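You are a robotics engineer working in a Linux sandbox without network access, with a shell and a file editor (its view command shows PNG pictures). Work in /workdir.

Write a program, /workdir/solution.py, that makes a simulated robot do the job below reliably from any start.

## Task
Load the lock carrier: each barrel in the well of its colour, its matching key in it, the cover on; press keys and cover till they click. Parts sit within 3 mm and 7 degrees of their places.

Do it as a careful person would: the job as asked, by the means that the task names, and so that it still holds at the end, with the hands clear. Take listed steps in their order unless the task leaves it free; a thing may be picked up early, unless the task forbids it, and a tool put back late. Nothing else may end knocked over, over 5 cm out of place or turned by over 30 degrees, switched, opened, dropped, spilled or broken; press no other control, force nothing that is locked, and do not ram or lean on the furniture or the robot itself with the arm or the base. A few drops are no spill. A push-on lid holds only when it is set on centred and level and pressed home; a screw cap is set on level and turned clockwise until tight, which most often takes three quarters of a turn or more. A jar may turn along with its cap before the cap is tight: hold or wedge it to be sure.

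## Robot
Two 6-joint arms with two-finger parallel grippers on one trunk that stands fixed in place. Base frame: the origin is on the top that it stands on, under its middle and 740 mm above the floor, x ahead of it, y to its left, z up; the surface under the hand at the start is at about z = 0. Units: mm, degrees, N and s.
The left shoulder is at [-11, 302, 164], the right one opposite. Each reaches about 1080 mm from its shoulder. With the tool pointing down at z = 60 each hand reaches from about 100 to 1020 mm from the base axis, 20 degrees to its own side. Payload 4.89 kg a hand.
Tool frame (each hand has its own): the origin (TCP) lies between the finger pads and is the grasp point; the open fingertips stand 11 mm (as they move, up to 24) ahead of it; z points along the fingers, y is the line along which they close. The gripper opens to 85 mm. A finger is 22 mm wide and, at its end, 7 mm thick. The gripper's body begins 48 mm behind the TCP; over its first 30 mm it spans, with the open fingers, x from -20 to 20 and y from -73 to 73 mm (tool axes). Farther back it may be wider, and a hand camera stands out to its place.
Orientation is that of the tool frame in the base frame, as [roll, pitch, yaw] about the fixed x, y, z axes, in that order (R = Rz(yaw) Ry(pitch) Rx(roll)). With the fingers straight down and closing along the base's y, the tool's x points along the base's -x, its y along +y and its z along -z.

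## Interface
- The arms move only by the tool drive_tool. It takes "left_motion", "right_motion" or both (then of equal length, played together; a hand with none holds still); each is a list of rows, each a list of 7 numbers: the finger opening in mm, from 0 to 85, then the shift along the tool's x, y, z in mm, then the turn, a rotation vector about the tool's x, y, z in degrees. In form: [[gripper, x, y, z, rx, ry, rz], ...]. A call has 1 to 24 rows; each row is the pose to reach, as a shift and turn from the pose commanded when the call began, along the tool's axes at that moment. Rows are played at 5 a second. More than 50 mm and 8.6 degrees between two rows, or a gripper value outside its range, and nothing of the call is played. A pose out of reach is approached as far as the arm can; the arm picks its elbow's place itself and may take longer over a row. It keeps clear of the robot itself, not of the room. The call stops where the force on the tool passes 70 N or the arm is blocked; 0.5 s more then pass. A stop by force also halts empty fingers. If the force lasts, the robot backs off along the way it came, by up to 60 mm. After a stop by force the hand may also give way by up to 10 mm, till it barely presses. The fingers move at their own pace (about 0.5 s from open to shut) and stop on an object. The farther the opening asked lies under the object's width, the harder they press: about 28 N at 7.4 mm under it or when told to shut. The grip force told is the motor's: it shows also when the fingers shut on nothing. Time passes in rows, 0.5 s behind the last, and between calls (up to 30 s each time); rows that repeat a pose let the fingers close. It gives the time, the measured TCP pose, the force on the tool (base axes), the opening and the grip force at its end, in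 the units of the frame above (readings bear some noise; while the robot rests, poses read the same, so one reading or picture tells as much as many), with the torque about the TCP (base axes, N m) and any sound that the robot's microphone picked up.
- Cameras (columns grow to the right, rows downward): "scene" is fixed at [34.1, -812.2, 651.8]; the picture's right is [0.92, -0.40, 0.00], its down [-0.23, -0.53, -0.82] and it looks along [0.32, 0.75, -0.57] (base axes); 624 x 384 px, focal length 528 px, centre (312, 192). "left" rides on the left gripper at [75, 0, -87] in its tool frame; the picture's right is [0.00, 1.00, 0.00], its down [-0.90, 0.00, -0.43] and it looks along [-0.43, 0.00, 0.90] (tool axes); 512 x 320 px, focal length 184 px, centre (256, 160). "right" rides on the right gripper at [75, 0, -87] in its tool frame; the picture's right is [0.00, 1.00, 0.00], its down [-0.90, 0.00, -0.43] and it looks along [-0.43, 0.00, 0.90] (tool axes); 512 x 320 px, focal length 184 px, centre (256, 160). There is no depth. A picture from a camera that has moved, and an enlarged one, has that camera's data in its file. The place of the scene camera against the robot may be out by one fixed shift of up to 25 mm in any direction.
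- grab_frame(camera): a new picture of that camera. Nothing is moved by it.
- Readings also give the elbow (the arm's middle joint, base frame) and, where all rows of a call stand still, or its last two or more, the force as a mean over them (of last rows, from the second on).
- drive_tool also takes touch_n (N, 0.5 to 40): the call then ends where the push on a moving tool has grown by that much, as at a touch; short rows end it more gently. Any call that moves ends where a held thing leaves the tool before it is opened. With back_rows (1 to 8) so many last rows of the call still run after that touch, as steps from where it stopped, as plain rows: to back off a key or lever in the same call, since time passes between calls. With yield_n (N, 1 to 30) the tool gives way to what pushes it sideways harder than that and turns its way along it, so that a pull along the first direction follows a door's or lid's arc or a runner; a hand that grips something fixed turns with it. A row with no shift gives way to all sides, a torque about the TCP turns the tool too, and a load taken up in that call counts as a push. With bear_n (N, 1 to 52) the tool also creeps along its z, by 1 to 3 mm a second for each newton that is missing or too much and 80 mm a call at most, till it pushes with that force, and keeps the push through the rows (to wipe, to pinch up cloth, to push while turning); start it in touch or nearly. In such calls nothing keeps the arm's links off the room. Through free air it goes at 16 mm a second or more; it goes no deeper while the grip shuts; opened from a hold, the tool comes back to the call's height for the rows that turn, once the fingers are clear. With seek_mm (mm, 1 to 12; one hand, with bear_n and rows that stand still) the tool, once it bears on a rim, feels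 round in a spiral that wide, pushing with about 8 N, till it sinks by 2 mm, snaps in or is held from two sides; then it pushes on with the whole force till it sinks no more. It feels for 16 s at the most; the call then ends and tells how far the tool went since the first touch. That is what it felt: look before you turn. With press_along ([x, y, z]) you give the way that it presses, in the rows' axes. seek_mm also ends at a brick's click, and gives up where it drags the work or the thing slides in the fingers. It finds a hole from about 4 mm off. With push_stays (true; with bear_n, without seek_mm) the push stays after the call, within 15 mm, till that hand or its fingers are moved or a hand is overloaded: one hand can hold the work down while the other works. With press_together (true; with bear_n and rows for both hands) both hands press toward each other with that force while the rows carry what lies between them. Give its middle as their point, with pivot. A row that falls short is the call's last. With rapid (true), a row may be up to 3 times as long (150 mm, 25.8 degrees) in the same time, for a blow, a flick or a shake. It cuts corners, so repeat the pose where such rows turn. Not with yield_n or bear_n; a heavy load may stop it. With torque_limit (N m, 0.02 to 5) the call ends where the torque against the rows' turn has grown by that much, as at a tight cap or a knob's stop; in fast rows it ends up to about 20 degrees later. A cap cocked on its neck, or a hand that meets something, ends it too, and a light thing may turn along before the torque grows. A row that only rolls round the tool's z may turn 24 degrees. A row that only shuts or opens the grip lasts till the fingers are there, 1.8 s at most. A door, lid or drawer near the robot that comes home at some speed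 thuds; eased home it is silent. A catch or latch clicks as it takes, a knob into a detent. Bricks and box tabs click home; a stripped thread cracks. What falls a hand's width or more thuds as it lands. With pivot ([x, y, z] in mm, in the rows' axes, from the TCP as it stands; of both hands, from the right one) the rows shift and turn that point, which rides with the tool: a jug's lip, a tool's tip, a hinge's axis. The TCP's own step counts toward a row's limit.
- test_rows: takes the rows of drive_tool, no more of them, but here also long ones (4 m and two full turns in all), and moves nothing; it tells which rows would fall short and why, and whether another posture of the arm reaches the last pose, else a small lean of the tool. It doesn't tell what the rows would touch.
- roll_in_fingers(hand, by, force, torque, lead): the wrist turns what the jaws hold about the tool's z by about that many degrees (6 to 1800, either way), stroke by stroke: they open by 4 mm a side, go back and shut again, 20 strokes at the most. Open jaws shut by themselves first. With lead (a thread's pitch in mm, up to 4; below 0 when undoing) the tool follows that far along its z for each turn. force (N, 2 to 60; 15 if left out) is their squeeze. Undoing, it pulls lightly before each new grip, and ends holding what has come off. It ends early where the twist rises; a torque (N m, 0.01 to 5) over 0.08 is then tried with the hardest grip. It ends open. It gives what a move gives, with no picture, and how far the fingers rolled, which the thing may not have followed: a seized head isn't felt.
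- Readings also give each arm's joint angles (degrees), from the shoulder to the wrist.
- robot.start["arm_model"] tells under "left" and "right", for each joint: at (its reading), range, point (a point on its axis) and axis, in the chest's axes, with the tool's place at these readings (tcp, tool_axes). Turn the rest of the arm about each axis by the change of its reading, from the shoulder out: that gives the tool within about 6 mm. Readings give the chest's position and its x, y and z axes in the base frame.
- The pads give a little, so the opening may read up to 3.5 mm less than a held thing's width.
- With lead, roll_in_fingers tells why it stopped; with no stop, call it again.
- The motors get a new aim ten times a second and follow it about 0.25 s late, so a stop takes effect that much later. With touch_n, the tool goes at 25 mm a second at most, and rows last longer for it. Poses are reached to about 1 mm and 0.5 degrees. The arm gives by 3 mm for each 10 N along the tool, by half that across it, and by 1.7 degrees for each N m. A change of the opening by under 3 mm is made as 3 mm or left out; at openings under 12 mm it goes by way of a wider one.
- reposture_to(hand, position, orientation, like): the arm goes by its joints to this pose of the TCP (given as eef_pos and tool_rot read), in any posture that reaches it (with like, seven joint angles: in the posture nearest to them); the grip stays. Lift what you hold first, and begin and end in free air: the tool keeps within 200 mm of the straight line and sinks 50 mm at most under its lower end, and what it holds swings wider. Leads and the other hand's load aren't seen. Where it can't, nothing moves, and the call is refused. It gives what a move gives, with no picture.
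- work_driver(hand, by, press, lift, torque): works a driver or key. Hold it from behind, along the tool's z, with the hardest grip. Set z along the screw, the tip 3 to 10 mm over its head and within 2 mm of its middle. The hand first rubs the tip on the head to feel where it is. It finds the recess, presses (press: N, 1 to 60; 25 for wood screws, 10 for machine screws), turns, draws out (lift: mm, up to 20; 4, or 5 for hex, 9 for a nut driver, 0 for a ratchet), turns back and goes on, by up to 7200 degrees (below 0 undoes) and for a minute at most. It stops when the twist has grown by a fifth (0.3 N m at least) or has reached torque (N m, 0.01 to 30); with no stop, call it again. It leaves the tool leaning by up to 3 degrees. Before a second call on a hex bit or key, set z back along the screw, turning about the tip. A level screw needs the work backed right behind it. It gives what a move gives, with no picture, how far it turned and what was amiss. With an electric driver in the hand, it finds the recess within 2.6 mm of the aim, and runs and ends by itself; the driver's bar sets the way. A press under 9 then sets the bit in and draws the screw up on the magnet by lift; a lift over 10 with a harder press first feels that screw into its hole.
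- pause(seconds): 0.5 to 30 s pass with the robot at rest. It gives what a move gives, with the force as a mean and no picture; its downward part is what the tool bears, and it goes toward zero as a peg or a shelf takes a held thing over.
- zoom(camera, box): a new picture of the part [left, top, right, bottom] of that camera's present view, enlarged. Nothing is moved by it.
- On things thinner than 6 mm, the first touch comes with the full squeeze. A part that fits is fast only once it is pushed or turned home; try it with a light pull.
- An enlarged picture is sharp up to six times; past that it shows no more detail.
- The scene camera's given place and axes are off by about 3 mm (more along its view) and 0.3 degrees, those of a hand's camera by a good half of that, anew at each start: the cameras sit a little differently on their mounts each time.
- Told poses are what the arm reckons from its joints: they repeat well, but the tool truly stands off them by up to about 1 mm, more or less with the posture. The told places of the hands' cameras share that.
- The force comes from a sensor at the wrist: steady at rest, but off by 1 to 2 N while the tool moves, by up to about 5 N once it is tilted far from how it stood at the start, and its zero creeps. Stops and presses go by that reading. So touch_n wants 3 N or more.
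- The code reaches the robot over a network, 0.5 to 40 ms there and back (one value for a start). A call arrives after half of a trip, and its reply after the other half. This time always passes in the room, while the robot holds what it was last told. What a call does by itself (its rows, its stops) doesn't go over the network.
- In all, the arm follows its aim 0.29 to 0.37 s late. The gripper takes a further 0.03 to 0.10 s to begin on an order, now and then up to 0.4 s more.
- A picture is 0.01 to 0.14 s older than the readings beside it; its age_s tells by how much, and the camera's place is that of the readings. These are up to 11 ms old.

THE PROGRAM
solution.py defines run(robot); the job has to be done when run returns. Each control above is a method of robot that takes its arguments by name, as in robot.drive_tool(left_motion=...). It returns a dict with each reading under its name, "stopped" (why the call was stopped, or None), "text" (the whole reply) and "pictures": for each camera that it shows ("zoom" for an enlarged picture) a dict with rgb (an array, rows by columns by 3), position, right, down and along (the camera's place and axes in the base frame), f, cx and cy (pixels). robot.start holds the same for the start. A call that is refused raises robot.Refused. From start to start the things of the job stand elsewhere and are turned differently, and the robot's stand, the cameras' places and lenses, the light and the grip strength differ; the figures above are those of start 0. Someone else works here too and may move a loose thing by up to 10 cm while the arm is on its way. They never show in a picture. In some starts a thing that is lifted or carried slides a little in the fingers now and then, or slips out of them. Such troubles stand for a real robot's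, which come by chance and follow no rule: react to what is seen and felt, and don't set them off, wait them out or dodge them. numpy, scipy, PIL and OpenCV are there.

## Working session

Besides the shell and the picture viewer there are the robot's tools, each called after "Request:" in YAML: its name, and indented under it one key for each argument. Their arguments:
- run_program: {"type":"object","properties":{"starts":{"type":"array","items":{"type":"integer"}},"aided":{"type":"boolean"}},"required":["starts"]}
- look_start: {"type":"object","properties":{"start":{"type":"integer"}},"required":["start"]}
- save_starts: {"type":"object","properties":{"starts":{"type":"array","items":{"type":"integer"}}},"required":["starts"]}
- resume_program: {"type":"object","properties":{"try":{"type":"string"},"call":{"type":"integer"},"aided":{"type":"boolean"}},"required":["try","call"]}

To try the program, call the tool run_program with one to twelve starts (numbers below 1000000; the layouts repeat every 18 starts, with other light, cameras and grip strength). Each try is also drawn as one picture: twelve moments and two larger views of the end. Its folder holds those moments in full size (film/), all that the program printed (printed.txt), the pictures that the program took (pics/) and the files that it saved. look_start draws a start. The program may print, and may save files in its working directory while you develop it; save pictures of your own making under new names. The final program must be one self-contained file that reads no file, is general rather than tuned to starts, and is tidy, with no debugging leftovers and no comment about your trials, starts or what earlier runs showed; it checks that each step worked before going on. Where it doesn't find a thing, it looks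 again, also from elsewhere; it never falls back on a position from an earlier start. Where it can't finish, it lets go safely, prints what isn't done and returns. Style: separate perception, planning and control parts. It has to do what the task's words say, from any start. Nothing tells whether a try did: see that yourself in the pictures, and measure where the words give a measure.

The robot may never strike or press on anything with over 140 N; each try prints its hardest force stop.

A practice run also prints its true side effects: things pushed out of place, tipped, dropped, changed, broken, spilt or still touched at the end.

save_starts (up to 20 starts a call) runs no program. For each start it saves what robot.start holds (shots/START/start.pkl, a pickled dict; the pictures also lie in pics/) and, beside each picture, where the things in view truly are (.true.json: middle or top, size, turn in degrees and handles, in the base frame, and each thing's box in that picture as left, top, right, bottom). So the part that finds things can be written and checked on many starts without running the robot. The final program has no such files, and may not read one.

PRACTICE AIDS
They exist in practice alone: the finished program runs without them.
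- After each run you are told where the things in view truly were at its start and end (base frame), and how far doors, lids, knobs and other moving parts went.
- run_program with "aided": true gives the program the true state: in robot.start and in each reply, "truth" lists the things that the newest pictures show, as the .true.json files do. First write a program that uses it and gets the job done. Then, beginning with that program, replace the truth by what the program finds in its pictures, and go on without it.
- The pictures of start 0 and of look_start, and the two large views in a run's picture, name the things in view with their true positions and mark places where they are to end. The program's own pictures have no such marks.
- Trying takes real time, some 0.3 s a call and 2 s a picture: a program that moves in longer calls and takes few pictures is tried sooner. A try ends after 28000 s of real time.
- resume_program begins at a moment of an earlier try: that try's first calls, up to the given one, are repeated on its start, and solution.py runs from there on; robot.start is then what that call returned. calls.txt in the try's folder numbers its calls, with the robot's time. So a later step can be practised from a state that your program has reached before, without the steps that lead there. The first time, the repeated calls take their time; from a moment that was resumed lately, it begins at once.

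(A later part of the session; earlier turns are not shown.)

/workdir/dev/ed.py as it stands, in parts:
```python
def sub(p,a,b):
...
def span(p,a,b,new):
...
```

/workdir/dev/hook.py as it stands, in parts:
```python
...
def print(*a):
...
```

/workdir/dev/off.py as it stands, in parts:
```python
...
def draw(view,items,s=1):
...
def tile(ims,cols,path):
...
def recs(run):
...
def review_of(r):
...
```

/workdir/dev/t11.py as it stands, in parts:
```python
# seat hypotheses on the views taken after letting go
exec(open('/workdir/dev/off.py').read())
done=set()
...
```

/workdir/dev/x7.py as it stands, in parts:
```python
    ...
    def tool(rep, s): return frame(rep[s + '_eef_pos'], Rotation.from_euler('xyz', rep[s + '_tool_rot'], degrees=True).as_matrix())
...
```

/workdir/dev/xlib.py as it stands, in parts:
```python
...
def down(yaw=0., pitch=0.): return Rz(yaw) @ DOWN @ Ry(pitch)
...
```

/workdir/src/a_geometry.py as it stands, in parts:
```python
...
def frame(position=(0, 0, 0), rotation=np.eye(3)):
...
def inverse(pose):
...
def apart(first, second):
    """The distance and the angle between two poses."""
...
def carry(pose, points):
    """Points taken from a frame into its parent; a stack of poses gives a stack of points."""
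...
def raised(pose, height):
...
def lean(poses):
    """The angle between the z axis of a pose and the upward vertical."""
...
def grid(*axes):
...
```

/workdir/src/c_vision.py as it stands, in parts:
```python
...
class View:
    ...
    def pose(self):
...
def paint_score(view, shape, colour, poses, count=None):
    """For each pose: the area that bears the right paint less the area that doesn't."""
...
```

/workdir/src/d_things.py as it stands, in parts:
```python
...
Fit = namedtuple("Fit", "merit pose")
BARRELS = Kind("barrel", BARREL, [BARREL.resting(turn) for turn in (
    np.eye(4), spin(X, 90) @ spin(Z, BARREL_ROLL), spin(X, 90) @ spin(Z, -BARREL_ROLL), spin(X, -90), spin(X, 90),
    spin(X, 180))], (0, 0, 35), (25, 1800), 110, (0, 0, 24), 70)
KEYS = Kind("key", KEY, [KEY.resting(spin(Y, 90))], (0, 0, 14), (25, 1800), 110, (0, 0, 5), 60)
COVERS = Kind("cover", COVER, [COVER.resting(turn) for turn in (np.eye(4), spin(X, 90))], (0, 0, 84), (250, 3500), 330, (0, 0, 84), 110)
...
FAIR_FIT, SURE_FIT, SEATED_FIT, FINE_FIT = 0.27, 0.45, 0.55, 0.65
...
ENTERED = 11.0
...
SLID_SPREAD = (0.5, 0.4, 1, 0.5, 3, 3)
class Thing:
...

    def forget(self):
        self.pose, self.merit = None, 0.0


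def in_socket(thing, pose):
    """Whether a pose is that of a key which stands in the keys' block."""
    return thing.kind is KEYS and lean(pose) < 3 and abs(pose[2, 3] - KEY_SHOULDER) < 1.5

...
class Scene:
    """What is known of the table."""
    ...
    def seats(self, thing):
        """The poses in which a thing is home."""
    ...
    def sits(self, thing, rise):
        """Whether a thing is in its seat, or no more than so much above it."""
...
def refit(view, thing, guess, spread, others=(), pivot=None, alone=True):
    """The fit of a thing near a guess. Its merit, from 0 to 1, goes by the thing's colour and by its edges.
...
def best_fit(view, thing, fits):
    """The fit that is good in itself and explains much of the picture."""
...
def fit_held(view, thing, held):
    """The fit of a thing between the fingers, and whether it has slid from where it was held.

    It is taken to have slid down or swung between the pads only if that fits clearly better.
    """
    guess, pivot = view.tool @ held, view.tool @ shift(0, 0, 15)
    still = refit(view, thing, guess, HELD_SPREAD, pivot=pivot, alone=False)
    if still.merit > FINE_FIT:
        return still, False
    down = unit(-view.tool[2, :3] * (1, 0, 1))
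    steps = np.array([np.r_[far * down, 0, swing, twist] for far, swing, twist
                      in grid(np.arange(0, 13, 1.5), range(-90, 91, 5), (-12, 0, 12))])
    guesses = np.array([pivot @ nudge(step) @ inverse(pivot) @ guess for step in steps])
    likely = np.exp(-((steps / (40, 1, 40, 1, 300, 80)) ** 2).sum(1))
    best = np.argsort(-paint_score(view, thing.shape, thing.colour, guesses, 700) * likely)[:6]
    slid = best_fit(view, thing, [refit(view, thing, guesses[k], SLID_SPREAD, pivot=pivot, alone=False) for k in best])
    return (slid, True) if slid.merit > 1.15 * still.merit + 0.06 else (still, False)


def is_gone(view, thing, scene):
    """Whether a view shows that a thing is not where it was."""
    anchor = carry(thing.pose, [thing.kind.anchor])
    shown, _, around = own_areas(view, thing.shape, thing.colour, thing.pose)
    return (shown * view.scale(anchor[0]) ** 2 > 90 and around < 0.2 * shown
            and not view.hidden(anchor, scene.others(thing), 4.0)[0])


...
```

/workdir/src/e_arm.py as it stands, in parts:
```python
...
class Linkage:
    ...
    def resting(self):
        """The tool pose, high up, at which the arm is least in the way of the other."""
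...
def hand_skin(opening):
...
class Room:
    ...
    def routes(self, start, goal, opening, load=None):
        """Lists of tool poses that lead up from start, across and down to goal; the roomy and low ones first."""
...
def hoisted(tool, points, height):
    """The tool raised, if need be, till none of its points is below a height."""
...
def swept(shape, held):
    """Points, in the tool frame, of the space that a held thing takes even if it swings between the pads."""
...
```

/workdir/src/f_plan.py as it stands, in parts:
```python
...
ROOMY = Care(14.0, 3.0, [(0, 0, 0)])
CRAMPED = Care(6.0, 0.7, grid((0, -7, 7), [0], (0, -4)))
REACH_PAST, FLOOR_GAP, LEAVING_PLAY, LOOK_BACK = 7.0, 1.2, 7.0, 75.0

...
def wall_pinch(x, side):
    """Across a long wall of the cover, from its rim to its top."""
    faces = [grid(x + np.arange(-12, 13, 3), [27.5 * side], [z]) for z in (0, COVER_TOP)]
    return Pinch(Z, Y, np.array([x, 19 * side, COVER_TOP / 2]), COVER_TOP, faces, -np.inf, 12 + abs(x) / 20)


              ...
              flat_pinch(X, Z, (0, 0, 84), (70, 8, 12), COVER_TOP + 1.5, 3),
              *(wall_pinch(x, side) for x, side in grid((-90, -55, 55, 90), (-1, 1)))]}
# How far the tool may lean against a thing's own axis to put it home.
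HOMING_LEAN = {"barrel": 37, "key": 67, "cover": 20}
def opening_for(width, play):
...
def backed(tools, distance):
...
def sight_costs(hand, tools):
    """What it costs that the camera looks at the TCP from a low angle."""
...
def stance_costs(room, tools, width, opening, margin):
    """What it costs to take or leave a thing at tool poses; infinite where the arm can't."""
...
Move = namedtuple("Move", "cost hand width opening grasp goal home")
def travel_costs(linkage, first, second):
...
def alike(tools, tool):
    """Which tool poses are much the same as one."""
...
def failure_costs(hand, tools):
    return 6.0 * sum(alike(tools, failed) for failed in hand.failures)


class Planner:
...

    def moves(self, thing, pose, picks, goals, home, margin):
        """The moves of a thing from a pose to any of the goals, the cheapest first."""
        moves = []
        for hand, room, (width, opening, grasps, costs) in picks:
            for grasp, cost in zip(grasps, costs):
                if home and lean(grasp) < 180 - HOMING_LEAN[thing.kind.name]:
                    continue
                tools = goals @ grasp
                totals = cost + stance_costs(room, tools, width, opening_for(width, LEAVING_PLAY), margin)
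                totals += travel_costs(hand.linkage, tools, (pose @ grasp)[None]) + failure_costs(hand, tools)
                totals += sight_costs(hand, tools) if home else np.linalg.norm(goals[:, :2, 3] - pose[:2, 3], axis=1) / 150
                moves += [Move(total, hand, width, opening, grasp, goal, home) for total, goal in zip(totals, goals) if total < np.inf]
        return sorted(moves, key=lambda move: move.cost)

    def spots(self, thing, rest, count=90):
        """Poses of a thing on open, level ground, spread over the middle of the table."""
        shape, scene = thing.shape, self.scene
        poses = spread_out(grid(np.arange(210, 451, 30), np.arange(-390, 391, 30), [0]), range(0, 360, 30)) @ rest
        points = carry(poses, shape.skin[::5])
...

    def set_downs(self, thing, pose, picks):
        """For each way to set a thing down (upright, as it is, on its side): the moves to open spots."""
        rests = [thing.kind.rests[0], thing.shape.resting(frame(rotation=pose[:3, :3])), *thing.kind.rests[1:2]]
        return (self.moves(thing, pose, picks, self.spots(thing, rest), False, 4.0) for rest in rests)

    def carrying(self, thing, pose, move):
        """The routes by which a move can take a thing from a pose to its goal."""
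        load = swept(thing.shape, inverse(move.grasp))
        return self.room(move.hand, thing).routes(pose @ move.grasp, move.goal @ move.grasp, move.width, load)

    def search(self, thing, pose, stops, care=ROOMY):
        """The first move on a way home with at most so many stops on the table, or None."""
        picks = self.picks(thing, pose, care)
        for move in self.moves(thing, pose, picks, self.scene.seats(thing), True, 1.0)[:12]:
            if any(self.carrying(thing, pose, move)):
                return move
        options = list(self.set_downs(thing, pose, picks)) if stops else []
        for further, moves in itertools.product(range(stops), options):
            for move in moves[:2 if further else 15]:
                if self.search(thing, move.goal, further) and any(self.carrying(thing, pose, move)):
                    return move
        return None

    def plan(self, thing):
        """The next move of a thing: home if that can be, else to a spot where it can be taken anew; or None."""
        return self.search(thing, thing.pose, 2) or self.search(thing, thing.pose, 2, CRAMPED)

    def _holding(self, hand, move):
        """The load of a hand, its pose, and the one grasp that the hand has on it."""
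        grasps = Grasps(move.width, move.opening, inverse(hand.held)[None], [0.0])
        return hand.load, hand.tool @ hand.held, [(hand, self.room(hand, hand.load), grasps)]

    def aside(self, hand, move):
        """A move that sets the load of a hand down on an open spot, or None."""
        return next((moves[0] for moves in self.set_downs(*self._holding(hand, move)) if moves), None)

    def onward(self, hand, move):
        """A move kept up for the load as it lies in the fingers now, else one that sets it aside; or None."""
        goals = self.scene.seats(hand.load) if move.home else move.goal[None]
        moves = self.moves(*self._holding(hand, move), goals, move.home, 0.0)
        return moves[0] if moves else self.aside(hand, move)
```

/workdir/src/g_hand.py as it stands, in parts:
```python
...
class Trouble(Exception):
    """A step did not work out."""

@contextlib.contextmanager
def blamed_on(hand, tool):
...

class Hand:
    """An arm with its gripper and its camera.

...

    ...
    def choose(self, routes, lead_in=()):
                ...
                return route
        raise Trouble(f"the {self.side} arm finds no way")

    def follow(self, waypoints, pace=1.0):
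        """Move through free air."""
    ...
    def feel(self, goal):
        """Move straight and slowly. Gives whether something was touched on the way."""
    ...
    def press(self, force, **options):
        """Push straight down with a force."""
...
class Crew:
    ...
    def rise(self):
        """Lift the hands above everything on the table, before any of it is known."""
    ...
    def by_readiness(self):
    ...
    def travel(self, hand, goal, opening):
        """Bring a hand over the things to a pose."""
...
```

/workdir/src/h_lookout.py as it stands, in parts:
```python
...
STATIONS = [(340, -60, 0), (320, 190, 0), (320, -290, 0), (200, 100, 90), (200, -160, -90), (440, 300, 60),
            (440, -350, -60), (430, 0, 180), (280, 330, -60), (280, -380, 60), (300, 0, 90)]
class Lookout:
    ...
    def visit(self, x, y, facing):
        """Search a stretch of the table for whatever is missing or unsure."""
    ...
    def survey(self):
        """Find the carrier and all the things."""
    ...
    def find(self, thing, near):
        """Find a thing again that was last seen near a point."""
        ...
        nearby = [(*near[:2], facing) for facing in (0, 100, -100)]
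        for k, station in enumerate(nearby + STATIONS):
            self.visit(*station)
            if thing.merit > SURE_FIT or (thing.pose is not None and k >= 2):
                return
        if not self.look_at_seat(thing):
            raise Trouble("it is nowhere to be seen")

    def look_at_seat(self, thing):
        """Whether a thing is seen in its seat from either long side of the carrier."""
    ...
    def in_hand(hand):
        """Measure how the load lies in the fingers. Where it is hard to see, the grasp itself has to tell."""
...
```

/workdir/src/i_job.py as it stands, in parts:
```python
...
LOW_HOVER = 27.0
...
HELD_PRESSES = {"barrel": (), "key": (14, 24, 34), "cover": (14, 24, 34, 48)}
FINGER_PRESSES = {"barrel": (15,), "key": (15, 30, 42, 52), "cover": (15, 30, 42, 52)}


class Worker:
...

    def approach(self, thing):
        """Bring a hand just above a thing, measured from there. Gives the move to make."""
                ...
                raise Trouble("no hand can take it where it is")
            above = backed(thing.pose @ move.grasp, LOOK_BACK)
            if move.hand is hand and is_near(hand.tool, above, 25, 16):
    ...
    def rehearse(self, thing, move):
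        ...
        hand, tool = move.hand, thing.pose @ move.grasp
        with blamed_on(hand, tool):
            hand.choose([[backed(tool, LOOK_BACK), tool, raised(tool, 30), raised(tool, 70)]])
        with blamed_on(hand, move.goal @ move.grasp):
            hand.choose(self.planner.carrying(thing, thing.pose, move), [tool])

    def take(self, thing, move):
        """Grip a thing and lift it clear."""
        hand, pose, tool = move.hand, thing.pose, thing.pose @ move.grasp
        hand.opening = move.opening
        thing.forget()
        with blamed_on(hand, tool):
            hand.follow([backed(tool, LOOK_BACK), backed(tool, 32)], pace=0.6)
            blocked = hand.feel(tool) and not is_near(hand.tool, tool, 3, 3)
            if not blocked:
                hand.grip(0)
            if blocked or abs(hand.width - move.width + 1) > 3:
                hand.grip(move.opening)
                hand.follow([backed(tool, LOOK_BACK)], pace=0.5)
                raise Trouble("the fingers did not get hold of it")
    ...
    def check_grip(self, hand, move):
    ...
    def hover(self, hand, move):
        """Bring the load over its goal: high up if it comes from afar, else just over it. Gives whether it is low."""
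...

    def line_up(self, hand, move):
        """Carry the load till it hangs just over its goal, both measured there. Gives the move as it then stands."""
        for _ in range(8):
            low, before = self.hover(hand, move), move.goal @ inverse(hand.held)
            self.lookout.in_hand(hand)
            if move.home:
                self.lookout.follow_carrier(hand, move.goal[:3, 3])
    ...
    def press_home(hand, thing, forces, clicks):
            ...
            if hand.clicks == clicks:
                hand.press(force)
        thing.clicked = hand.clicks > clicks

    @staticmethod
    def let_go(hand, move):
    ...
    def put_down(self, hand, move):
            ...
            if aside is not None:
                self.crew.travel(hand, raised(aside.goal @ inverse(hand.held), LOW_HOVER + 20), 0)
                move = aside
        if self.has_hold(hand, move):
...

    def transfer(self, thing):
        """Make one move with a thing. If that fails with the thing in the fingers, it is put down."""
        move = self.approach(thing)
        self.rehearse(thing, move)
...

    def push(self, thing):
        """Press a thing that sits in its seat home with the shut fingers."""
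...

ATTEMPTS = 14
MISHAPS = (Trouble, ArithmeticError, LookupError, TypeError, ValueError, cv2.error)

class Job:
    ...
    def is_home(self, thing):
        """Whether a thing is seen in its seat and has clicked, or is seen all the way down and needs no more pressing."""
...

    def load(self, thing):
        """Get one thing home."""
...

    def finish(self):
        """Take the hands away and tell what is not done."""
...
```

View /tmp/m.png

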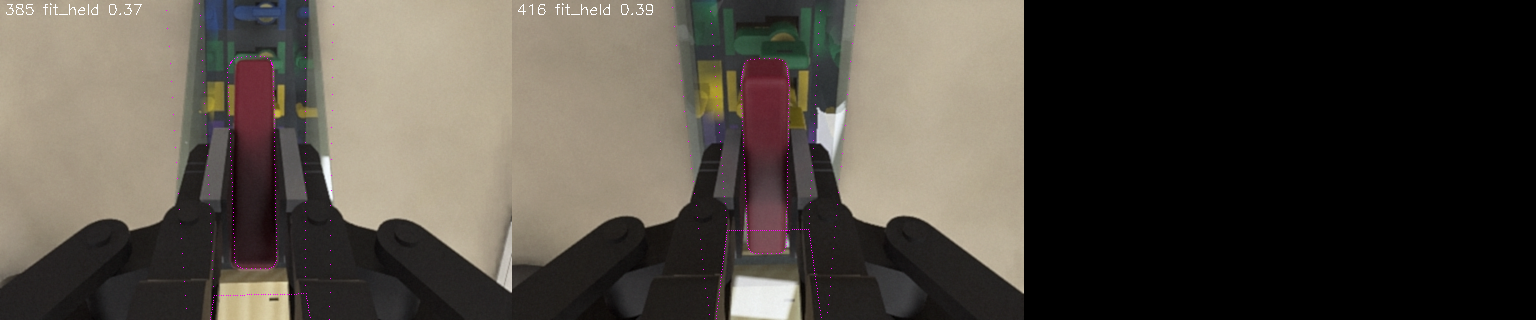

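```bash
cd /workdir; cat > dev/s2.py <<'E'
import glob,re,sys,ast,numpy as np
n=0;ok=[]
for f in sorted(sum((glob.glob(f'runs/{r}_start*/log.txt') for r in sys.argv[1:]),[])):
    L=open(f).readlines()
    for i,l in enumerate(L):
        m=re.search(r'\[(\d+) t\d+\]\s+held (.*?) ([\d.]+) (SLID)? ?(\[.*\])',l)
        if not m: continue
        e=re.search(r'fit_held error (\[.*\]) lean (\d+)/(\d+)',L[i+1]); n+=1
        err=np.abs(ast.literal_eval(e[1])).max() if e else -1
        dl=abs(int(e[2])-int(e[3])) if e else 0
        if m[4] and err<1.6 and e: ok.append(float(m[3]))
        elif m[4] or err>1.6 or dl>3 or float(m[3])<0.3: print(f.split('/')[1][4:],m[1],m[2],m[3],m[4] or '',m[5],'err',err,'dlean',dl)
print(n,'good slides merits',sorted(ok))
E
python dev/s2.py 017 019
```

```text
start0 256 green key 0.79  [-0.1, 0.0, -0.0, -0.0, -0.4, 0.1] err 1.9 dlean 0
start1 377 cover 0.75  [0.9, -0.1, 0.9, -0.0, -0.3, 0.3] err 1.7 dlean 0
start10 232 blue key 0.85  [0.6, 0.1, 0.9, -0.1, -0.2, 0.0] err 2.3 dlean 0
start10 235 blue key 0.67  [0.6, 0.1, 0.8, -0.0, -0.1, 0.1] err 2.2 dlean 0
start10 256 green key 0.82  [0.3, -0.1, 0.4, 0.0, -0.2, -0.2] err 2.1 dlean 0
start10 261 green key 0.85  [0.3, -0.1, 0.4, 0.0, -0.3, 0.1] err 2.2 dlean 1
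start10 264 green key 0.85  [0.2, -0.0, 0.2, 0.0, 0.3, 0.1] err 2.5 dlean 0
start10 344 white key 0.51 SLID [0.3, -0.1, 4.7, 0.0, 4.1, 0.2] err 4.3 dlean 4
start10 347 white key 0.56 SLID [0.8, -0.1, 4.0, 0.0, 3.8, 0.1] err 2.9 dlean 3
start4 88 blue barrel 0.64 SLID [-0.7, -0.3, 1.1, 0.0, 1.9, -0.3] err 1.8 dlean 1
start4 91 blue barrel 0.67 SLID [-0.6, -0.3, 1.0, -0.0, 1.9, -0.3] err 1.9 dlean 1
start4 379 cover 0.25  [0.5, -0.2, 0.6, -0.0, 0.0, -0.3] err -1 dlean 0
start4 403 cover 0.58  [0.6, -0.2, 0.5, -0.1, 0.3, 0.5] err 2.3 dlean 1
start5 365 purple key 0.77  [0.8, 0.2, 1.0, -0.1, 0.1, 0.2] err 2.0 dlean 0
start101 285 yellow key 0.79 SLID [-0.2, 0.2, 1.8, 0.2, -0.9, 0.8] err 1.8 dlean 1
start101 360 cover 0.18 SLID [-1.4, -0.3, 5.9, 1.9, -67.8, 1.7] err -1 dlean 0
start101 362 cover 0.44 SLID [-1.2, -1.5, 6.5, 1.8, -14.4, 3.7] err 6.2 dlean 1
start101 364 cover 0.47 SLID [-4.7, -0.1, 7.9, -0.3, -36.9, 10.6] err 11.4 dlean 0
start101 367 cover 0.63 SLID [-4.2, -0.2, 4.2, 1.5, -33.4, 6.1] err 4.8 dlean 4
start101 369 cover 0.33 SLID [-5.7, -0.3, 5.8, 0.4, -35.3, 11.4] err 10.9 dlean 4
start101 371 cover 0.36 SLID [0.0, -0.7, 1.2, 1.9, -38.1, 14.2] err 5.0 dlean 7
start101 373 cover 0.42 SLID [-2.2, -0.5, 2.6, 1.2, -36.3, 12.9] err 4.1 dlean 6
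start101 375 cover 0.38 SLID [-7.0, -0.1, 6.0, -0.1, -31.6, 10.0] err 7.7 dlean 4
start101 405 cover 0.67 SLID [0.9, 0.2, 3.1, -3.7, 92.2, 3.3] err 62.8 dlean 12
start101 409 cover 0.71  [-0.1, 0.2, 0.1, -0.1, 0.1, 0.1] err 61.6 dlean 12
start101 411 cover 0.65 SLID [0.2, -0.4, 1.3, -0.4, -50.0, -1.3] err 53.3 dlean 49
start101 414 cover 0.74 SLID [-4.6, -0.3, 10.3, 0.7, -79.2, 0.3] err 15.5 dlean 1
start101 417 cover 0.69  [0.0, -0.0, -0.1, 0.1, 0.1, 0.3] err 13.3 dlean 28
start101 419 cover 0.77  [0.0, 0.1, -0.0, 0.1, -0.1, 0.2] err 13.9 dlean 28
start102 343 white key 0.39 SLID [0.2, 0.1, 11.1, -0.0, -27.4, -0.0] err 9.2 dlean 27
start102 351 white key 0.20  [-0.0, 0.4, -0.2, -0.0, 0.3, -0.2] err -1 dlean 0
start102 354 white key 0.20  [-0.1, 0.4, -0.2, -0.0, 0.2, 0.0] err -1 dlean 0
start102 429 cover 0.66  [0.6, -0.1, 1.1, -0.1, -0.4, 0.8] err 4.5 dlean 9
start102 431 cover 0.78  [0.6, -0.1, 1.0, -0.1, -0.4, 0.9] err 5.6 dlean 9
start105 176 yellow barrel 0.39  [0.2, 0.1, 0.2, -0.0, 0.0, 1.0] err 2.1 dlean 0
start105 460 cover 0.71  [-0.4, 0.3, -0.3, -0.0, 0.1, 0.2] err 2.1 dlean 0
start109 246 blue key 0.63 SLID [0.0, -0.2, 5.9, -1.2, -75.3, -1.5] err 13.4 dlean 75
start109 378 white key 0.29  [0.1, -0.7, -0.0, 0.2, 0.1, -0.0] err 1.1 dlean 0
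start110 181 yellow barrel 0.41 SLID [5.4, -0.3, 8.5, -0.2, -28.4, -1.6] err 7.5 dlean 27
start110 189 yellow barrel 0.29  [0.2, -0.7, 0.3, -0.0, -0.0, 1.2] err 1.0 dlean 1
start110 192 yellow barrel 0.41 SLID [5.5, -0.3, 8.5, -0.2, -28.3, -1.6] err 7.8 dlean 27
start110 200 yellow barrel 0.29  [0.1, -0.7, 0.3, -0.0, -0.0, 1.0] err 1.1 dlean 0
start110 203 yellow barrel 0.39 SLID [5.7, -0.3, 8.5, -0.2, -22.9, -1.0] err 8.0 dlean 22
start110 430 white key 0.30 SLID [-0.1, -0.0, 12.1, 0.0, -21.2, 0.2] err 8.7 dlean 21
start110 434 white key 0.34  [0.2, -0.2, 0.3, -0.1, 0.2, 0.2] err 2.7 dlean 0
start110 438 white key 0.33 SLID [-0.1, -0.1, 12.2, -0.0, -21.2, -0.0] err 8.8 dlean 21
start110 442 white key 0.32  [0.2, -0.2, 0.2, -0.1, 0.1, 0.3] err 3.0 dlean 0
start110 446 white key 0.29 SLID [-0.1, -0.1, 12.1, 0.0, -21.2, 0.1] err 8.5 dlean 21
start110 450 white key 0.37  [0.2, -0.2, 0.2, -0.2, 0.1, 0.3] err 2.2 dlean 0
start110 454 white key 0.20  [0.2, -0.2, 0.3, -0.2, 0.2, 0.3] err -1 dlean 0
start111 385 cover 0.37  [-0.1, -0.3, -0.3, 0.0, -0.0, -1.3] err 20.4 dlean 36
start114 419 white key 0.29  [0.0, 0.5, -0.1, -0.0, 0.4, -0.3] err 0.7 dlean 0
start114 466 cover 0.38  [0.4, 0.4, 0.2, 0.1, -0.1, 0.4] err 4.9 dlean 0
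start114 469 cover 0.46 SLID [0.2, 0.7, 3.2, -0.0, 1.4, -0.2] err 2.5 dlean 2
start114 472 cover 0.47 SLID [0.1, 0.7, 3.4, -0.1, 1.2, -0.3] err 2.2 dlean 1
start116 243 purple barrel 0.73  [0.2, 0.2, 0.2, -0.0, -0.0, 0.6] err 1.7 dlean 0
start116 246 purple barrel 0.75  [0.2, 0.2, 0.3, 0.0, -0.1, 0.0] err 1.9 dlean 0
start116 352 green key 0.84  [0.4, 0.5, 0.4, -0.1, 0.2, 0.1] err 1.7 dlean 0
start116 379 yellow key 0.72  [-0.0, 0.0, -0.1, 0.2, 0.3, -0.4] err 2.1 dlean 0
start116 382 yellow key 0.78  [-0.0, 0.0, -0.1, 0.2, 0.3, -0.3] err 1.8 dlean 0
start116 406 purple key 0.80  [0.3, 0.0, 0.3, 0.0, 0.3, -0.1] err 1.9 dlean 1
start116 409 purple key 0.76  [0.3, 0.0, 0.3, 0.0, 0.1, 0.1] err 2.0 dlean 1
start116 436 white key 0.61  [0.3, -0.2, 0.3, 0.1, 0.3, 0.1] err 2.1 dlean 0
start117 553 cover 0.81  [0.2, 0.5, 0.1, -0.0, -0.4, -0.3] err 3.4 dlean 3
start117 555 cover 0.83  [0.2, 0.5, 0.1, -0.0, -0.4, -0.1] err 3.6 dlean 4
512 good slides merits [0.51, 0.54, 0.61, 0.62, 0.64, 0.69, 0.73, 0.73, 0.73, 0.75, 0.76, 0.78, 0.78, 0.8, 0.8, 0.81, 0.81, 0.84, 0.84, 0.85]
```

```bash
cd /workdir; grep -H "GONE\|no longer\|follow_carrier failed\|EXCEPTION" runs/01[5-9]_*/log.txt | cut -c1-150 | head -20; python - <<'E'
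import glob,re,ast,numpy as np
for f in sorted(glob.glob('/workdir/runs/01[5-9]_*/log.txt')):
    last={}; 
    for l in open(f):
        m=re.search(r'\[(\d+) .*place (.*?) ([\d.]+) (\[.*?\]) yaw',l)
        if m:
            p=np.array(ast.literal_eval(m[4]))
            if m[2] in last and np.linalg.norm(p-last[m[2]])>8 and 'seat -' in l: print(f.split('/')[-2],m[1],m[2],m[3],last[m[2]],p)
            last[m[2]]=p
        if 'grip 0' in l or 'TROUBLE' in l: last.pop(cur,None) if 'cur' in dir() else 0
        m=re.search(r'plan (.*?) (left|right|None)',l)
        if m: cur=m[1]
        m=re.search(r'\[(\d+) .* carrier (\[.*?\]) yaw.* (\[.*\])$',l)
        if m and np.abs(ast.literal_eval(m[3])).max()>6: print(f.split('/')[-2],'carrier',m[1],m[3])
E
```

```text
runs/015_start2/log.txt:[254 t372] TROUBLE it is no longer where it was
runs/015_start2/log.txt:[751 t857] TROUBLE it is no longer where it was
runs/015_start2/log.txt:[759 t866]   GONE white key [318.0, 1.0, 2.0]
runs/015_start2/log.txt:[858 t956] TROUBLE it is no longer where it was
runs/015_start2/log.txt:[867 t966]   GONE white key [319.0, 12.0, 18.0]
runs/015_start2/log.txt:[964 t1056] TROUBLE it is no longer where it was
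runs/016_start3/log.txt:[339 t474]   GONE white key [227.0, 9.0, 14.0]
runs/016_start3/log.txt:[341 t474] TROUBLE it is no longer where it was
runs/017_start1/log.txt:[207 t348]   GONE red key [281.0, 0.0, 0.0]
runs/017_start4/log.txt:[335 t578] TROUBLE it is no longer where it was
runs/019_start101/log.txt:[387 t587]   GONE cover [1332.0, 0.0, 0.0]
runs/019_start102/log.txt:[55 t99]   GONE cover [505.0, 0.0, 0.0]
runs/019_start109/log.txt:[51 t101]   GONE white key [494.0, 161.0, 0.0]
015_start0 108 blue barrel 0.71 [245.7  33.2  16.5] [246.2  41.1   6.8]
015_start2 962 red key 0.37 [ 335.  -199.8   32. ] [ 320.8 -149.5   37.5]
016_start3 46 white key 0.44 [119.1 209.7  32. ] [ 291.8 -360.2   31.9]
016_start3 441 green key 0.49 [236.5 -94.8  58.8] [ 241.7 -106.3   32. ]
017_start1 55 white key 0.64 [336.8 284.3  32. ] [ 236.2 -287.3   32. ]
017_start10 324 white key 0.27 [ 255.8 -347.3   32. ] [ 257.3 -346.2   50.9]
017_start11 374 cover 0.38 [272.7 -94.6  62. ] [168.1 276.2  37. ]
019_start101 388 cover 0.31 [222.2 328.1  37. ] [265.2 347.7  37. ]
019_start101 389 cover 0.62 [265.2 347.7  37. ] [256.3 326.7  37. ]
019_start102 400 cover 0.47 [329.5 262.1  37. ] [337.2 268.   37. ]
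019_start109 56 white key 0.74 [330.5 271.9  66. ] [ 235.5 -288.9   32. ]
019_start111 46 white key 0.69 [126. 203.  32.] [ 291.7 -360.    32. ]
019_start115 87 blue barrel 0.72 [ 343.  -153.8   36.2] [458.4  27.5   7. ]
019_start115 101 blue barrel 0.60 [ 343.3 -153.7   36.3] [458.4  27.6   7.1]
019_start116 44 purple barrel 0.62 [158.6 121.   20.5] [148.6 133.5  20.5]
019_start116 50 blue key 0.27 [ 260.6 -188.9   13.4] [ 276.4 -172.9   32. ]
019_start116 52 blue key 0.29 [ 276.4 -172.9   32. ] [ 277.5 -176.8   51.5]
019_start116 310 blue key 0.46 [ 277.5 -176.8   51.5] [ 277.1 -175.4   32. ]
```

```bash
cd /workdir; grep -n "white key" runs/019_start109/log.txt runs/019_start111/log.txt runs/019_start102/log.txt| head -14 | cut -c1-150; cat > dev/v3.py <<'E'
exec(open('/workdir/dev/off.py').read())
ims=[]
for a in sys.argv[1:]:
    run,c,name=a.split(':'); R=recs('runs/'+run)
    r=max((r for r in R if r['view']['call']==int(c) and (name in Scene().things[r['thing']].name)),key=lambda r:r['fit'][0]); view,S,t=review_of(r)
    im=draw(view,[(t.shape,r['fit'][1])])
    cv2.putText(im,'%s %s %.2f'%(a,t.name,r['fit'][0]),(4,14),0,.5,(255,0,0),1); ims.append(im)
tile(ims,3,'/tmp/m.png')
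E
grep "place white key" runs/019_start109/log.txt runs/019_start111/log.txt runs/017_start1/log.txt | head -0; grep -h "white key" runs/017_start1/log.txt | head -3 | cut -c1-120
```

```text
runs/019_start109/log.txt:19:[38 t47] visited (340, -60, 0) board [257.8, 209.8, 4.5] yaw 84 lean 0 leaflet [446.0, -189.0] missing ['blue barrel', 'g
runs/019_start109/log.txt:26:[46 t74]   weak white key 0.32 [338.0, 285.0, 35.0]
runs/019_start109/log.txt:27:[46 t74]   place white key 0.32 [331.0, 272.0, 66.0] yaw 100 lean 30 seat -
runs/019_start109/log.txt:28:[48 t74]   weak white key 0.43 [338.0, 285.0, 35.0]
runs/019_start109/log.txt:29:[48 t74]   place white key 0.43 [330.5, 271.9, 66.0] yaw 101 lean 30 seat -
runs/019_start109/log.txt:31:[51 t101]   GONE white key [494.0, 161.0, 0.0]
runs/019_start109/log.txt:39:[56 t101]   place white key 0.74 [235.5, -288.9, 32.0] yaw -71 lean 0 seat -
runs/019_start109/log.txt:257:[361 t518] plan white key left cost 3.7 w 22 home True tilt-in-thing 0 goal [260.0, -107.0, 57.0] tool lean 0 cpu 0.8
runs/019_start109/log.txt:259:[365 t522]   place white key 0.56 [234.8, -289.3, 32.0] yaw 109 lean 0 seat -
runs/019_start109/log.txt:260:[365 t522] plan white key left cost 1.9 w 22 home True tilt-in-thing 0 goal [260.0, -107.0, 57.0] tool lean 0 cpu 0.8
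runs/019_start109/log.txt:263:[375 t539]   held white key 0.40  [0.1, -0.7, 0.0, 0.2, 0.0, 0.0]
runs/019_start109/log.txt:266:[378 t540]   held white key 0.29  [0.1, -0.7, -0.0, 0.2, 0.1, -0.0]
runs/019_start109/log.txt:274:[386 t551]   place white key 0.75 [260.2, -107.4, 59.6] yaw 1 lean 0 seat [-0.1, -0.5, 0.6, 0.1, 0.1, 0.2]
runs/019_start111/log.txt:16:[29 t32] visited (340, -60, 0) board [295.8, 138.1, 4.5] yaw 90 lean 0 leaflet [494.0, -98.0] missing ['red key', 'blue k
[39 t41] visited (340, -60, 0) board [258.2, 209.9, 4.5] yaw 84 lean 0 leaflet [445.0, -185.0] missing ['blue barrel', '
[47 t77]   weak white key 0.39 [338.0, 285.0, 35.0]
[47 t77]   place white key 0.39 [336.8, 284.3, 32.0] yaw -79 lean 0 seat -
```

```bash
cd /workdir; python - <<'E'
exec(open('dev/ed.py').read())
# perception
span('src/d_things.py','    likely = np.exp(-((steps','def is_gone(','''    likely = np.exp(-((steps / (40, 1, 40, 1, 120, 80)) ** 2).sum(1))
    best = np.argsort(-paint_score(view, thing.shape, thing.colour, guesses, 700) * likely)[:6]
    fits = [refit(view, thing, guesses[k], SLID_SPREAD, pivot=pivot, alone=False) for k in best]
    slid = best_fit(view, thing, [Fit(merit - apart(pose, guess)[1] / 200, pose) for merit, pose in fits])
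    return (slid, True) if slid.merit > max(1.15 * still.merit + 0.05, 0.4) else (still, False)


''')
# planning
sub('src/f_plan.py','-np.inf, 12 + abs(x) / 20)','-np.inf, 12 + abs(x) / 5)')
sub('src/f_plan.py','grid((-90, -55, 55, 90), (-1, 1))','grid((0, -40, 40, -80, 80), (-1, 1))')
sub('src/f_plan.py','''    return 6.0 * sum(alike(tools, failed) for failed in hand.failures)
''','''    """A pose is shunned after one failure and ruled out after two."""
    count = sum(alike(tools, failed) for failed in hand.failures)
    return np.where(count > 1, np.inf, 6.0 * count)
''')
span('src/f_plan.py','    def moves(self','    def spots(','''    def moves(self, thing, pose, picks, goals, home, margin):
        """The moves of a thing from a pose to any of the goals, by the best few grasps of each pick; the cheapest first."""
        moves = []
        for hand, room, (width, opening, grasps, costs) in picks:
            useful = 0
            for cost, grasp in sorted(zip(costs, grasps), key=lambda pair: pair[0]):
                if useful == 5 or (home and lean(grasp) < 180 - HOMING_LEAN[thing.kind.name]):
                    continue
                tools = goals @ grasp
                totals = cost + stance_costs(room, tools, width, opening_for(width, LEAVING_PLAY), margin)
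                totals += travel_costs(hand.linkage, tools, (pose @ grasp)[None]) + failure_costs(hand, tools)
                totals += sight_costs(hand, tools) if home else np.linalg.norm(goals[:, :2, 3] - pose[:2, 3], axis=1) / 150
                moves += [Move(total, hand, width, opening, grasp, goal, home) for total, goal in zip(totals, goals) if total < np.inf]
                useful += np.isfinite(totals).any()
        return sorted(moves, key=lambda move: move.cost)

''')
span('src/f_plan.py','    def set_downs(self','    def _holding(','''    def set_downs(self, thing, pose, picks):
        """For each way to set a thing down (upright, as it is, on its side): the best move to each open spot."""
        for rest in [thing.kind.rests[0], thing.shape.resting(frame(rotation=pose[:3, :3])), *thing.kind.rests[1:2]]:
            best = {}
            for move in self.moves(thing, pose, picks, self.spots(thing, rest), False, 4.0):
                best.setdefault(move.goal.tobytes(), move)
            yield list(best.values())

    def carrying(self, thing, pose, move):
        """The routes by which a move can take a thing from a pose to its goal."""
        load = swept(thing.shape, inverse(move.grasp))
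        return self.room(move.hand, thing).routes(pose @ move.grasp, move.goal @ move.grasp, move.width, load)

    def homing(self, thing, pose, picks):
        """The best move that takes a thing from a pose straight home, or None."""
        moves = self.moves(thing, pose, picks, self.scene.seats(thing), True, 1.0)
        return next((move for move in moves[:12] if any(self.carrying(thing, pose, move))), None)

    def goes_home(self, thing, pose, with_stop):
        """Whether a thing can be brought home from a pose, straight or by way of being stood upright."""
        picks = self.picks(thing, pose, ROOMY)
        return self.homing(thing, pose, picks) is not None or with_stop and any(
            self.goes_home(thing, move.goal, False) for move in next(self.set_downs(thing, pose, picks))[:3])

    def search(self, thing, care):
        """The first move on the way home that has the fewest stops on the table, two at the most; or None."""
        picks = self.picks(thing, thing.pose, care)
        move = self.homing(thing, thing.pose, picks)
        if move is not None:
            return move
        for with_stop, options in zip((False, True), itertools.tee(self.set_downs(thing, thing.pose, picks))):
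            for move in (move for moves in options for move in moves[:3] + moves[3::6]):
                if self.goes_home(thing, move.goal, with_stop) and any(self.carrying(thing, thing.pose, move)):
                    return move
        return None

    def plan(self, thing):
        """The next move of a thing: home if that can be, else to a spot where it can be taken anew; or None."""
        return self.search(thing, ROOMY) or self.search(thing, CRAMPED)

    def clearing(self, thing, point):
        """A move that sets a thing down well away from a point, or None."""
        for care in (ROOMY, CRAMPED):
            for move in itertools.chain.from_iterable(self.set_downs(thing, thing.pose, self.picks(thing, thing.pose, care))):
                if thing.distance(point, move.goal) > NEIGHBOURHOOD and any(self.carrying(thing, thing.pose, move)):
                    return move
        return None

''')
sub('src/f_plan.py','''REACH_PAST, FLOOR_GAP''','''NEIGHBOURHOOD = 110.0
REACH_PAST, FLOOR_GAP''')
sub('src/d_things.py','''    def forget(self):
        self.pose, self.merit = None, 0.0
''','''    def forget(self):
        self.pose, self.merit = None, 0.0

    def distance(self, point, pose):
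        """How far the thing would be from a point if it were at a pose."""
        return np.linalg.norm(carry(pose, self.shape.skin) - point, axis=1).min()
''')
# control
span('src/g_hand.py','@contextlib.contextmanager','class Hand:','''class OutOfReach(Trouble):
    """An arm cannot get to where it should."""


class HemmedIn(Trouble):
    """No hand can take a thing where it is."""


@contextlib.contextmanager
def blamed_on(hand, tool):
    """If what follows does not work out, the planner is to shun this pose of the hand."""
    try:
        yield
    except Trouble as trouble:
        hand.failures += [tool] * (2 if isinstance(trouble, OutOfReach) else 1)
        raise


''')
sub('src/g_hand.py','raise Trouble(f"the {self.side} arm finds no way")','raise OutOfReach(f"the {self.side} arm finds no way")')
sub('src/h_lookout.py','''        for k, station in enumerate(nearby + STATIONS):
            self.visit(*station)
            if thing.merit > SURE_FIT or (thing.pose is not None and k >= 2):
                return
        if not self.look_at_seat(thing):''','''        for station in nearby + STATIONS:
            self.visit(*station)
            if thing.merit > SURE_FIT:
                return
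        if thing.pose is None and not self.look_at_seat(thing):''')
span('src/i_job.py','    def approach(self, thing):','            above = backed(','''    def approach(self, thing, plan):
        """Bring a hand just above a thing, measured from there. Gives the move that the plan then has for it."""
        hand = None
        for _ in range(6):
            move = plan(thing)
            if move is None:
                raise HemmedIn("no hand can take it where it is")
''')
span('src/i_job.py','        with blamed_on(hand, tool):\n            if low:','    def line_up(','''        with blamed_on(hand, tool):
            if low:
                hand.follow([over], pace=0.5)
                if hand.feel(raised(tool, LOW_HOVER)):
                    hand.follow([raised(hand.aim, 30)], pace=0.5)
                    self.check_grip(hand, move)
                    raise Trouble("it met something on the way down")
            else:
                self.carry_over(hand, move)
        self.check_grip(hand, move)
        return low

    def carry_over(self, hand, move):
        """Bring the load to high over its goal."""
        points = np.r_[hand_skin(round(move.width)), swept(hand.load.shape, hand.held)]
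        self.crew.travel(hand, hoisted(move.goal @ inverse(hand.held), points, CRUISING_HEIGHTS[0]), 0)

''')
sub('src/i_job.py','''        for _ in range(8):
            low, before = self.hover(hand, move), move.goal @ inverse(hand.held)
            self.lookout.in_hand(hand)
''','''        for count in range(8):
            low, before = self.hover(hand, move), move.goal @ inverse(hand.held)
            if count < 5:
                self.lookout.in_hand(hand)
''')
sub('src/i_job.py','''                hand.press(force)
        thing.clicked''','''                hand.press(force)
        if forces:
            hand.press(EASED_PRESS)
        thing.clicked''')
sub('src/i_job.py','''"cover": (15, 30, 42, 52)}
''','''"cover": (15, 30, 42, 52)}
EASED_PRESS = 2
''')
sub('src/i_job.py','''                self.crew.travel(hand, raised(aside.goal @ inverse(hand.held), LOW_HOVER + 20), 0)
''','''                self.carry_over(hand, aside)
''')
sub('src/i_job.py','''    def transfer(self, thing):
        """Make one move with a thing. If that fails with the thing in the fingers, it is put down."""
        move = self.approach(thing)''','''    def transfer(self, thing, plan):
        """Make one move with a thing. If that fails with the thing in the fingers, it is put down."""
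        move = self.approach(thing, plan)''')
sub('src/i_job.py','''    def push(self, thing):''','''    def make_room(self, thing):
        """Move the nearest loose neighbour of a thing out of the way."""
        point = carry(thing.pose, thing.shape.middle)
        loose = [other for other in self.scene.things if other is not thing and other.pose is not None and not other.seated]
        for other in sorted(loose, key=lambda other: other.distance(point, other.pose)):
            if other.distance(point, other.pose) < NEIGHBOURHOOD:
                with contextlib.suppress(HemmedIn):
                    self.transfer(other, lambda neighbour: self.planner.clearing(neighbour, point))
                    return

    def push(self, thing):''')
sub('src/i_job.py','ATTEMPTS = 14\n','ROUNDS, ATTEMPTS = 4, 12\n')
span('src/i_job.py','    def load(self, thing):','    def finish(self):','''    def advance(self, thing):
        """Find a thing, move it or press it, whichever is due."""
        if thing.pose is None:
            self.lookout.find(thing, self.crew.by_readiness()[0].tool[:3, 3])
        elif self.scene.sits(thing, ENTERED) and thing.pushes < 3:
            self.worker.push(thing)
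        else:
            thing.clicked, thing.pushes = False, 0
            self.worker.transfer(thing, self.crew.planner.plan)

    def free(self, thing):
        """Start afresh with a thing that had to wait: look at it anew, and make room round it if need be."""
        for hand in self.crew.hands:
            hand.failures.clear()
        if thing.pose is not None:
            place = thing.pose[:3, 3]
            thing.forget()
            self.lookout.find(thing, place)
            if not self.scene.sits(thing, ENTERED) and self.crew.planner.plan(thing) is None:
                self.worker.make_room(thing)

    def load(self, thing, again):
        """Try to get a thing home. One that is hemmed in waits till the others of its kind have been taken."""
        for attempt in range(ATTEMPTS):
            try:
                (self.free if again and attempt == 0 else self.advance)(thing)
            except MISHAPS as mishap:
                print(f"{thing.name}: {mishap}")
                if isinstance(mishap, HemmedIn):
                    return
            if self.is_home(thing):
                thing.seated = True
                return

    def do(self):
        self.crew.rise()
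        self.lookout.survey()
        for kind in (BARRELS, KEYS, COVERS):
            things = [thing for thing in self.scene.things if thing.kind is kind]
            for turn, thing in itertools.product(range(ROUNDS), things):
                if not thing.seated:
                    self.load(thing, again=turn > 0)
            if not all(thing.seated for thing in things):
                raise Trouble(f"a {kind.name} could not be put in its place")

''')
E
sh dev/build.sh hook
cat > dev/t12.py <<'E'
exec(open('/workdir/dev/off.py').read())
for run in sys.argv[1:]:
    for r in recs(run):
        if r['what']!='fit_held' or r['fit'][0]>0.65 and np.abs(r['fit'][1]-(lambda v:v)(r['fit'][1])).max()==0 and not (r['true'] and np.abs(carry(r['fit'][1],Scene().things[r['thing']].shape.middle)-r['true']['centre']).max()>2.6): continue
        view,S,t=review_of(r); fit,slid=fit_held(view,t,r['arg'])
        used=lambda f: f[1] if f[0]>FAIR_FIT else view.tool@r['arg']
        if not r['true']: continue
        e0,e1=(np.abs(carry(used(f),t.shape.middle)-r['true']['centre']).max() for f in (r['fit'],fit))
        if max(e0,e1)>2.4: print(run[5:],r['view']['call'],t.name,'old %.2f err %.1f | new %.2f %s err %.1f'%(r['fit'][0],e0,fit.merit,'SLID' if slid else '',e1),flush=True)
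E
(OMP_NUM_THREADS=1 python dev/t12.py runs/019_start10[1259] runs/019_start11[014] runs/017_start10 > /tmp/a.txt 2>&1 & OMP_NUM_THREADS=1 python dev/p6.py runs/019_start{115,104,101,116,117,105}/scene.pkl > /tmp/b.txt 2>&1; wait); cat /tmp/a.txt /tmp/b.txt
```

```text
2272 solution.py
019_start101 360 cover old 0.18 err 44.3 | new 0.00  err 44.3
019_start101 362 cover old 0.44 err 6.2 | new 0.22  err 16.2
019_start101 364 cover old 0.47 err 11.4 | new 0.10  err 30.9
019_start101 367 cover old 0.63 err 4.8 | new 0.42 SLID err 5.1
019_start101 369 cover old 0.33 err 10.9 | new 0.10  err 31.0
019_start101 371 cover old 0.36 err 5.0 | new 0.09  err 32.4
019_start101 373 cover old 0.42 err 4.1 | new 0.11  err 33.9
019_start101 375 cover old 0.38 err 7.7 | new 0.11  err 31.1
019_start101 405 cover old 0.67 err 62.8 | new 0.27  err 35.5
019_start101 409 cover old 0.71 err 61.6 | new 0.71  err 61.6
019_start101 411 cover old 0.65 err 53.3 | new 0.44  err 63.8
019_start101 414 cover old 0.74 err 15.5 | new 0.30  err 38.7
019_start101 417 cover old 0.69 err 13.3 | new 0.69  err 13.3
019_start101 419 cover old 0.77 err 13.9 | new 0.77  err 13.9
019_start102 343 white key old 0.39 err 9.2 | new 0.28  err 0.5
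019_start102 429 cover old 0.66 err 4.5 | new 0.66  err 4.5
019_start102 431 cover old 0.78 err 5.6 | new 0.78  err 5.6
019_start105 176 yellow barrel old 0.39 err 2.1 | new 0.51 SLID err 3.7
019_start109 246 blue key old 0.63 err 13.4 | new 0.66 SLID err 0.6
019_start110 181 yellow barrel old 0.41 err 7.5 | new 0.29  err 0.9
019_start110 192 yellow barrel old 0.41 err 7.8 | new 0.29  err 1.0
019_start110 203 yellow barrel old 0.39 err 8.0 | new 0.28  err 0.7
019_start110 430 white key old 0.30 err 8.7 | new 0.19  err 2.4
019_start110 434 white key old 0.34 err 2.7 | new 0.34  err 2.7
019_start110 438 white key old 0.33 err 8.8 | new 0.20  err 2.3
019_start110 442 white key old 0.32 err 3.0 | new 0.32  err 3.0
019_start110 446 white key old 0.29 err 8.5 | new 0.19  err 2.7
019_start110 454 white key old 0.20 err 3.1 | new 0.20  err 3.1
019_start111 385 cover old 0.37 err 20.4 | new 0.37  err 20.4
019_start114 466 cover old 0.38 err 4.9 | new 0.38  err 4.9
019_start114 469 cover old 0.46 err 2.5 | new 0.46 SLID err 2.5
017_start10 344 white key old 0.51 err 4.3 | new 0.49 SLID err 4.3
017_start10 347 white key old 0.56 err 2.9 | new 0.54 SLID err 2.9
runs/019_start115/scene.pkl l c2.8 w17 H t0 | l c5.9 w33 [435, -46, 7] t90 (16s) > l c13.8 w33 [420, -60, 0] t45 (4s) > l c6.3 w33 H t0 | l c5.8 w33 H t0 | l c6.5 w33 H t0 | l c6.5 w33 H t0 | l c13.0 w33 [270, -30, 0] t45 (4s) > l c6.1 w33 H t0 | l c3.5 w22 H t0 | l c3.6 w22 H t0 | l c3.5 w22 H t0 | l c3.6 w22 H t0 | l c3.5 w22 H t0 | l c3.8 w22 H t0 | l c10.3 w70 [330, 180, 9] t45 (4s) > l c1.8 w14 H t0
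runs/019_start104/scene.pkl r c5.5 w17 H t0 | l c14.5 w33 [300, 90, 9] t30 (3s) > l c5.6 w33 H t0 | l c5.6 w33 H t0 | l c5.5 w33 H t0 | l c13.4 w33 [300, 90, 9] t75 > l c6.6 w33 H t0 | l c5.6 w33 H t0 | l c3.5 w22 H t0 | l c3.6 w22 H t0 | l c3.7 w22 H t0 | l c3.6 w22 H t0 | l c3.4 w22 H t0 | l c3.6 w22 H t0 | l c12.3 w70 [330, 180, 9] t75 (5s) > l c2.1 w14 H t0
runs/019_start101/scene.pkl l c3.6 w17 H t0 | l c6.1 w33 H t0 | l c6.0 w33 H t0 | l c5.8 w33 H t0 | l c6.0 w33 H t0 | l c5.7 w33 H t0 | l c3.5 w22 H t0 | l c3.6 w22 H t0 | l c3.4 w22 H t0 | l c3.4 w22 H t0 | l c3.4 w22 H t0 | l c3.6 w22 H t0 | r c16.6 w75 [217, 170, 37] t90 (20s) > l c12.7 w70 H t15
runs/019_start116/scene.pkl l c4.3 w17 H t0 | l c6.0 w33 H t0 | l c5.7 w33 H t0 | r c12.1 w33 [219, 72, 7] t90 (18s) > r c21.7 w33 [240, -300, 0] t60 > l c5.6 w33 H t0 | l c6.6 w33 H t0 | l c5.7 w33 H t0 | l c3.7 w22 H t0 | l c14.2 w22 [330, -298, 3] t120 (31s) > r c15.8 w22 H t30 | l c3.7 w22 H t0 | l c3.7 w22 H t0 | l c3.8 w22 H t0 | l c4.0 w22 H t0 | l c12.2 w70 H t15
runs/019_start117/scene.pkl l c19.9 w33 [420, 90, 9] t60 > l c2.8 w17 H t0 | l c6.7 w33 H t0 | l c6.4 w33 H t0 | l c13.7 w33 [330, 0, 0] t45 > l c5.4 w33 H t0 | l c6.3 w33 H t0 | l c7.7 w17 H t0 | l c3.5 w22 H t0 | l c3.6 w22 H t0 | l c3.5 w22 H t0 | l c3.5 w22 H t0 | l c3.5 w22 H t0 | l c3.7 w22 H t0 | l c10.5 w70 [360, 330, 0] t45 (4s) > l c2.1 w14 H t0
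runs/019_start105/scene.pkl r c20.6 w33 [300, -60, 0] t60 > l c2.9 w17 H t0 | l c6.3 w33 H t0 | l c6.4 w33 H t0 | l c7.7 w33 [358, -10, 7] t105 (15s) > l c12.7 w33 [360, -30, 0] t45 (5s) > l c5.4 w33 H t0 | l c5.5 w33 H t0 | l c5.9 w33 H t0 | l c3.6 w22 H t0 | l c3.7 w22 H t0 | l c3.5 w22 H t0 | l c3.5 w22 H t0 | l c3.5 w22 H t0 | l c3.6 w22 H t0 | l c10.5 w70 [330, 390, 0] t45 (4s) > l c2.1 w14 H t0
```

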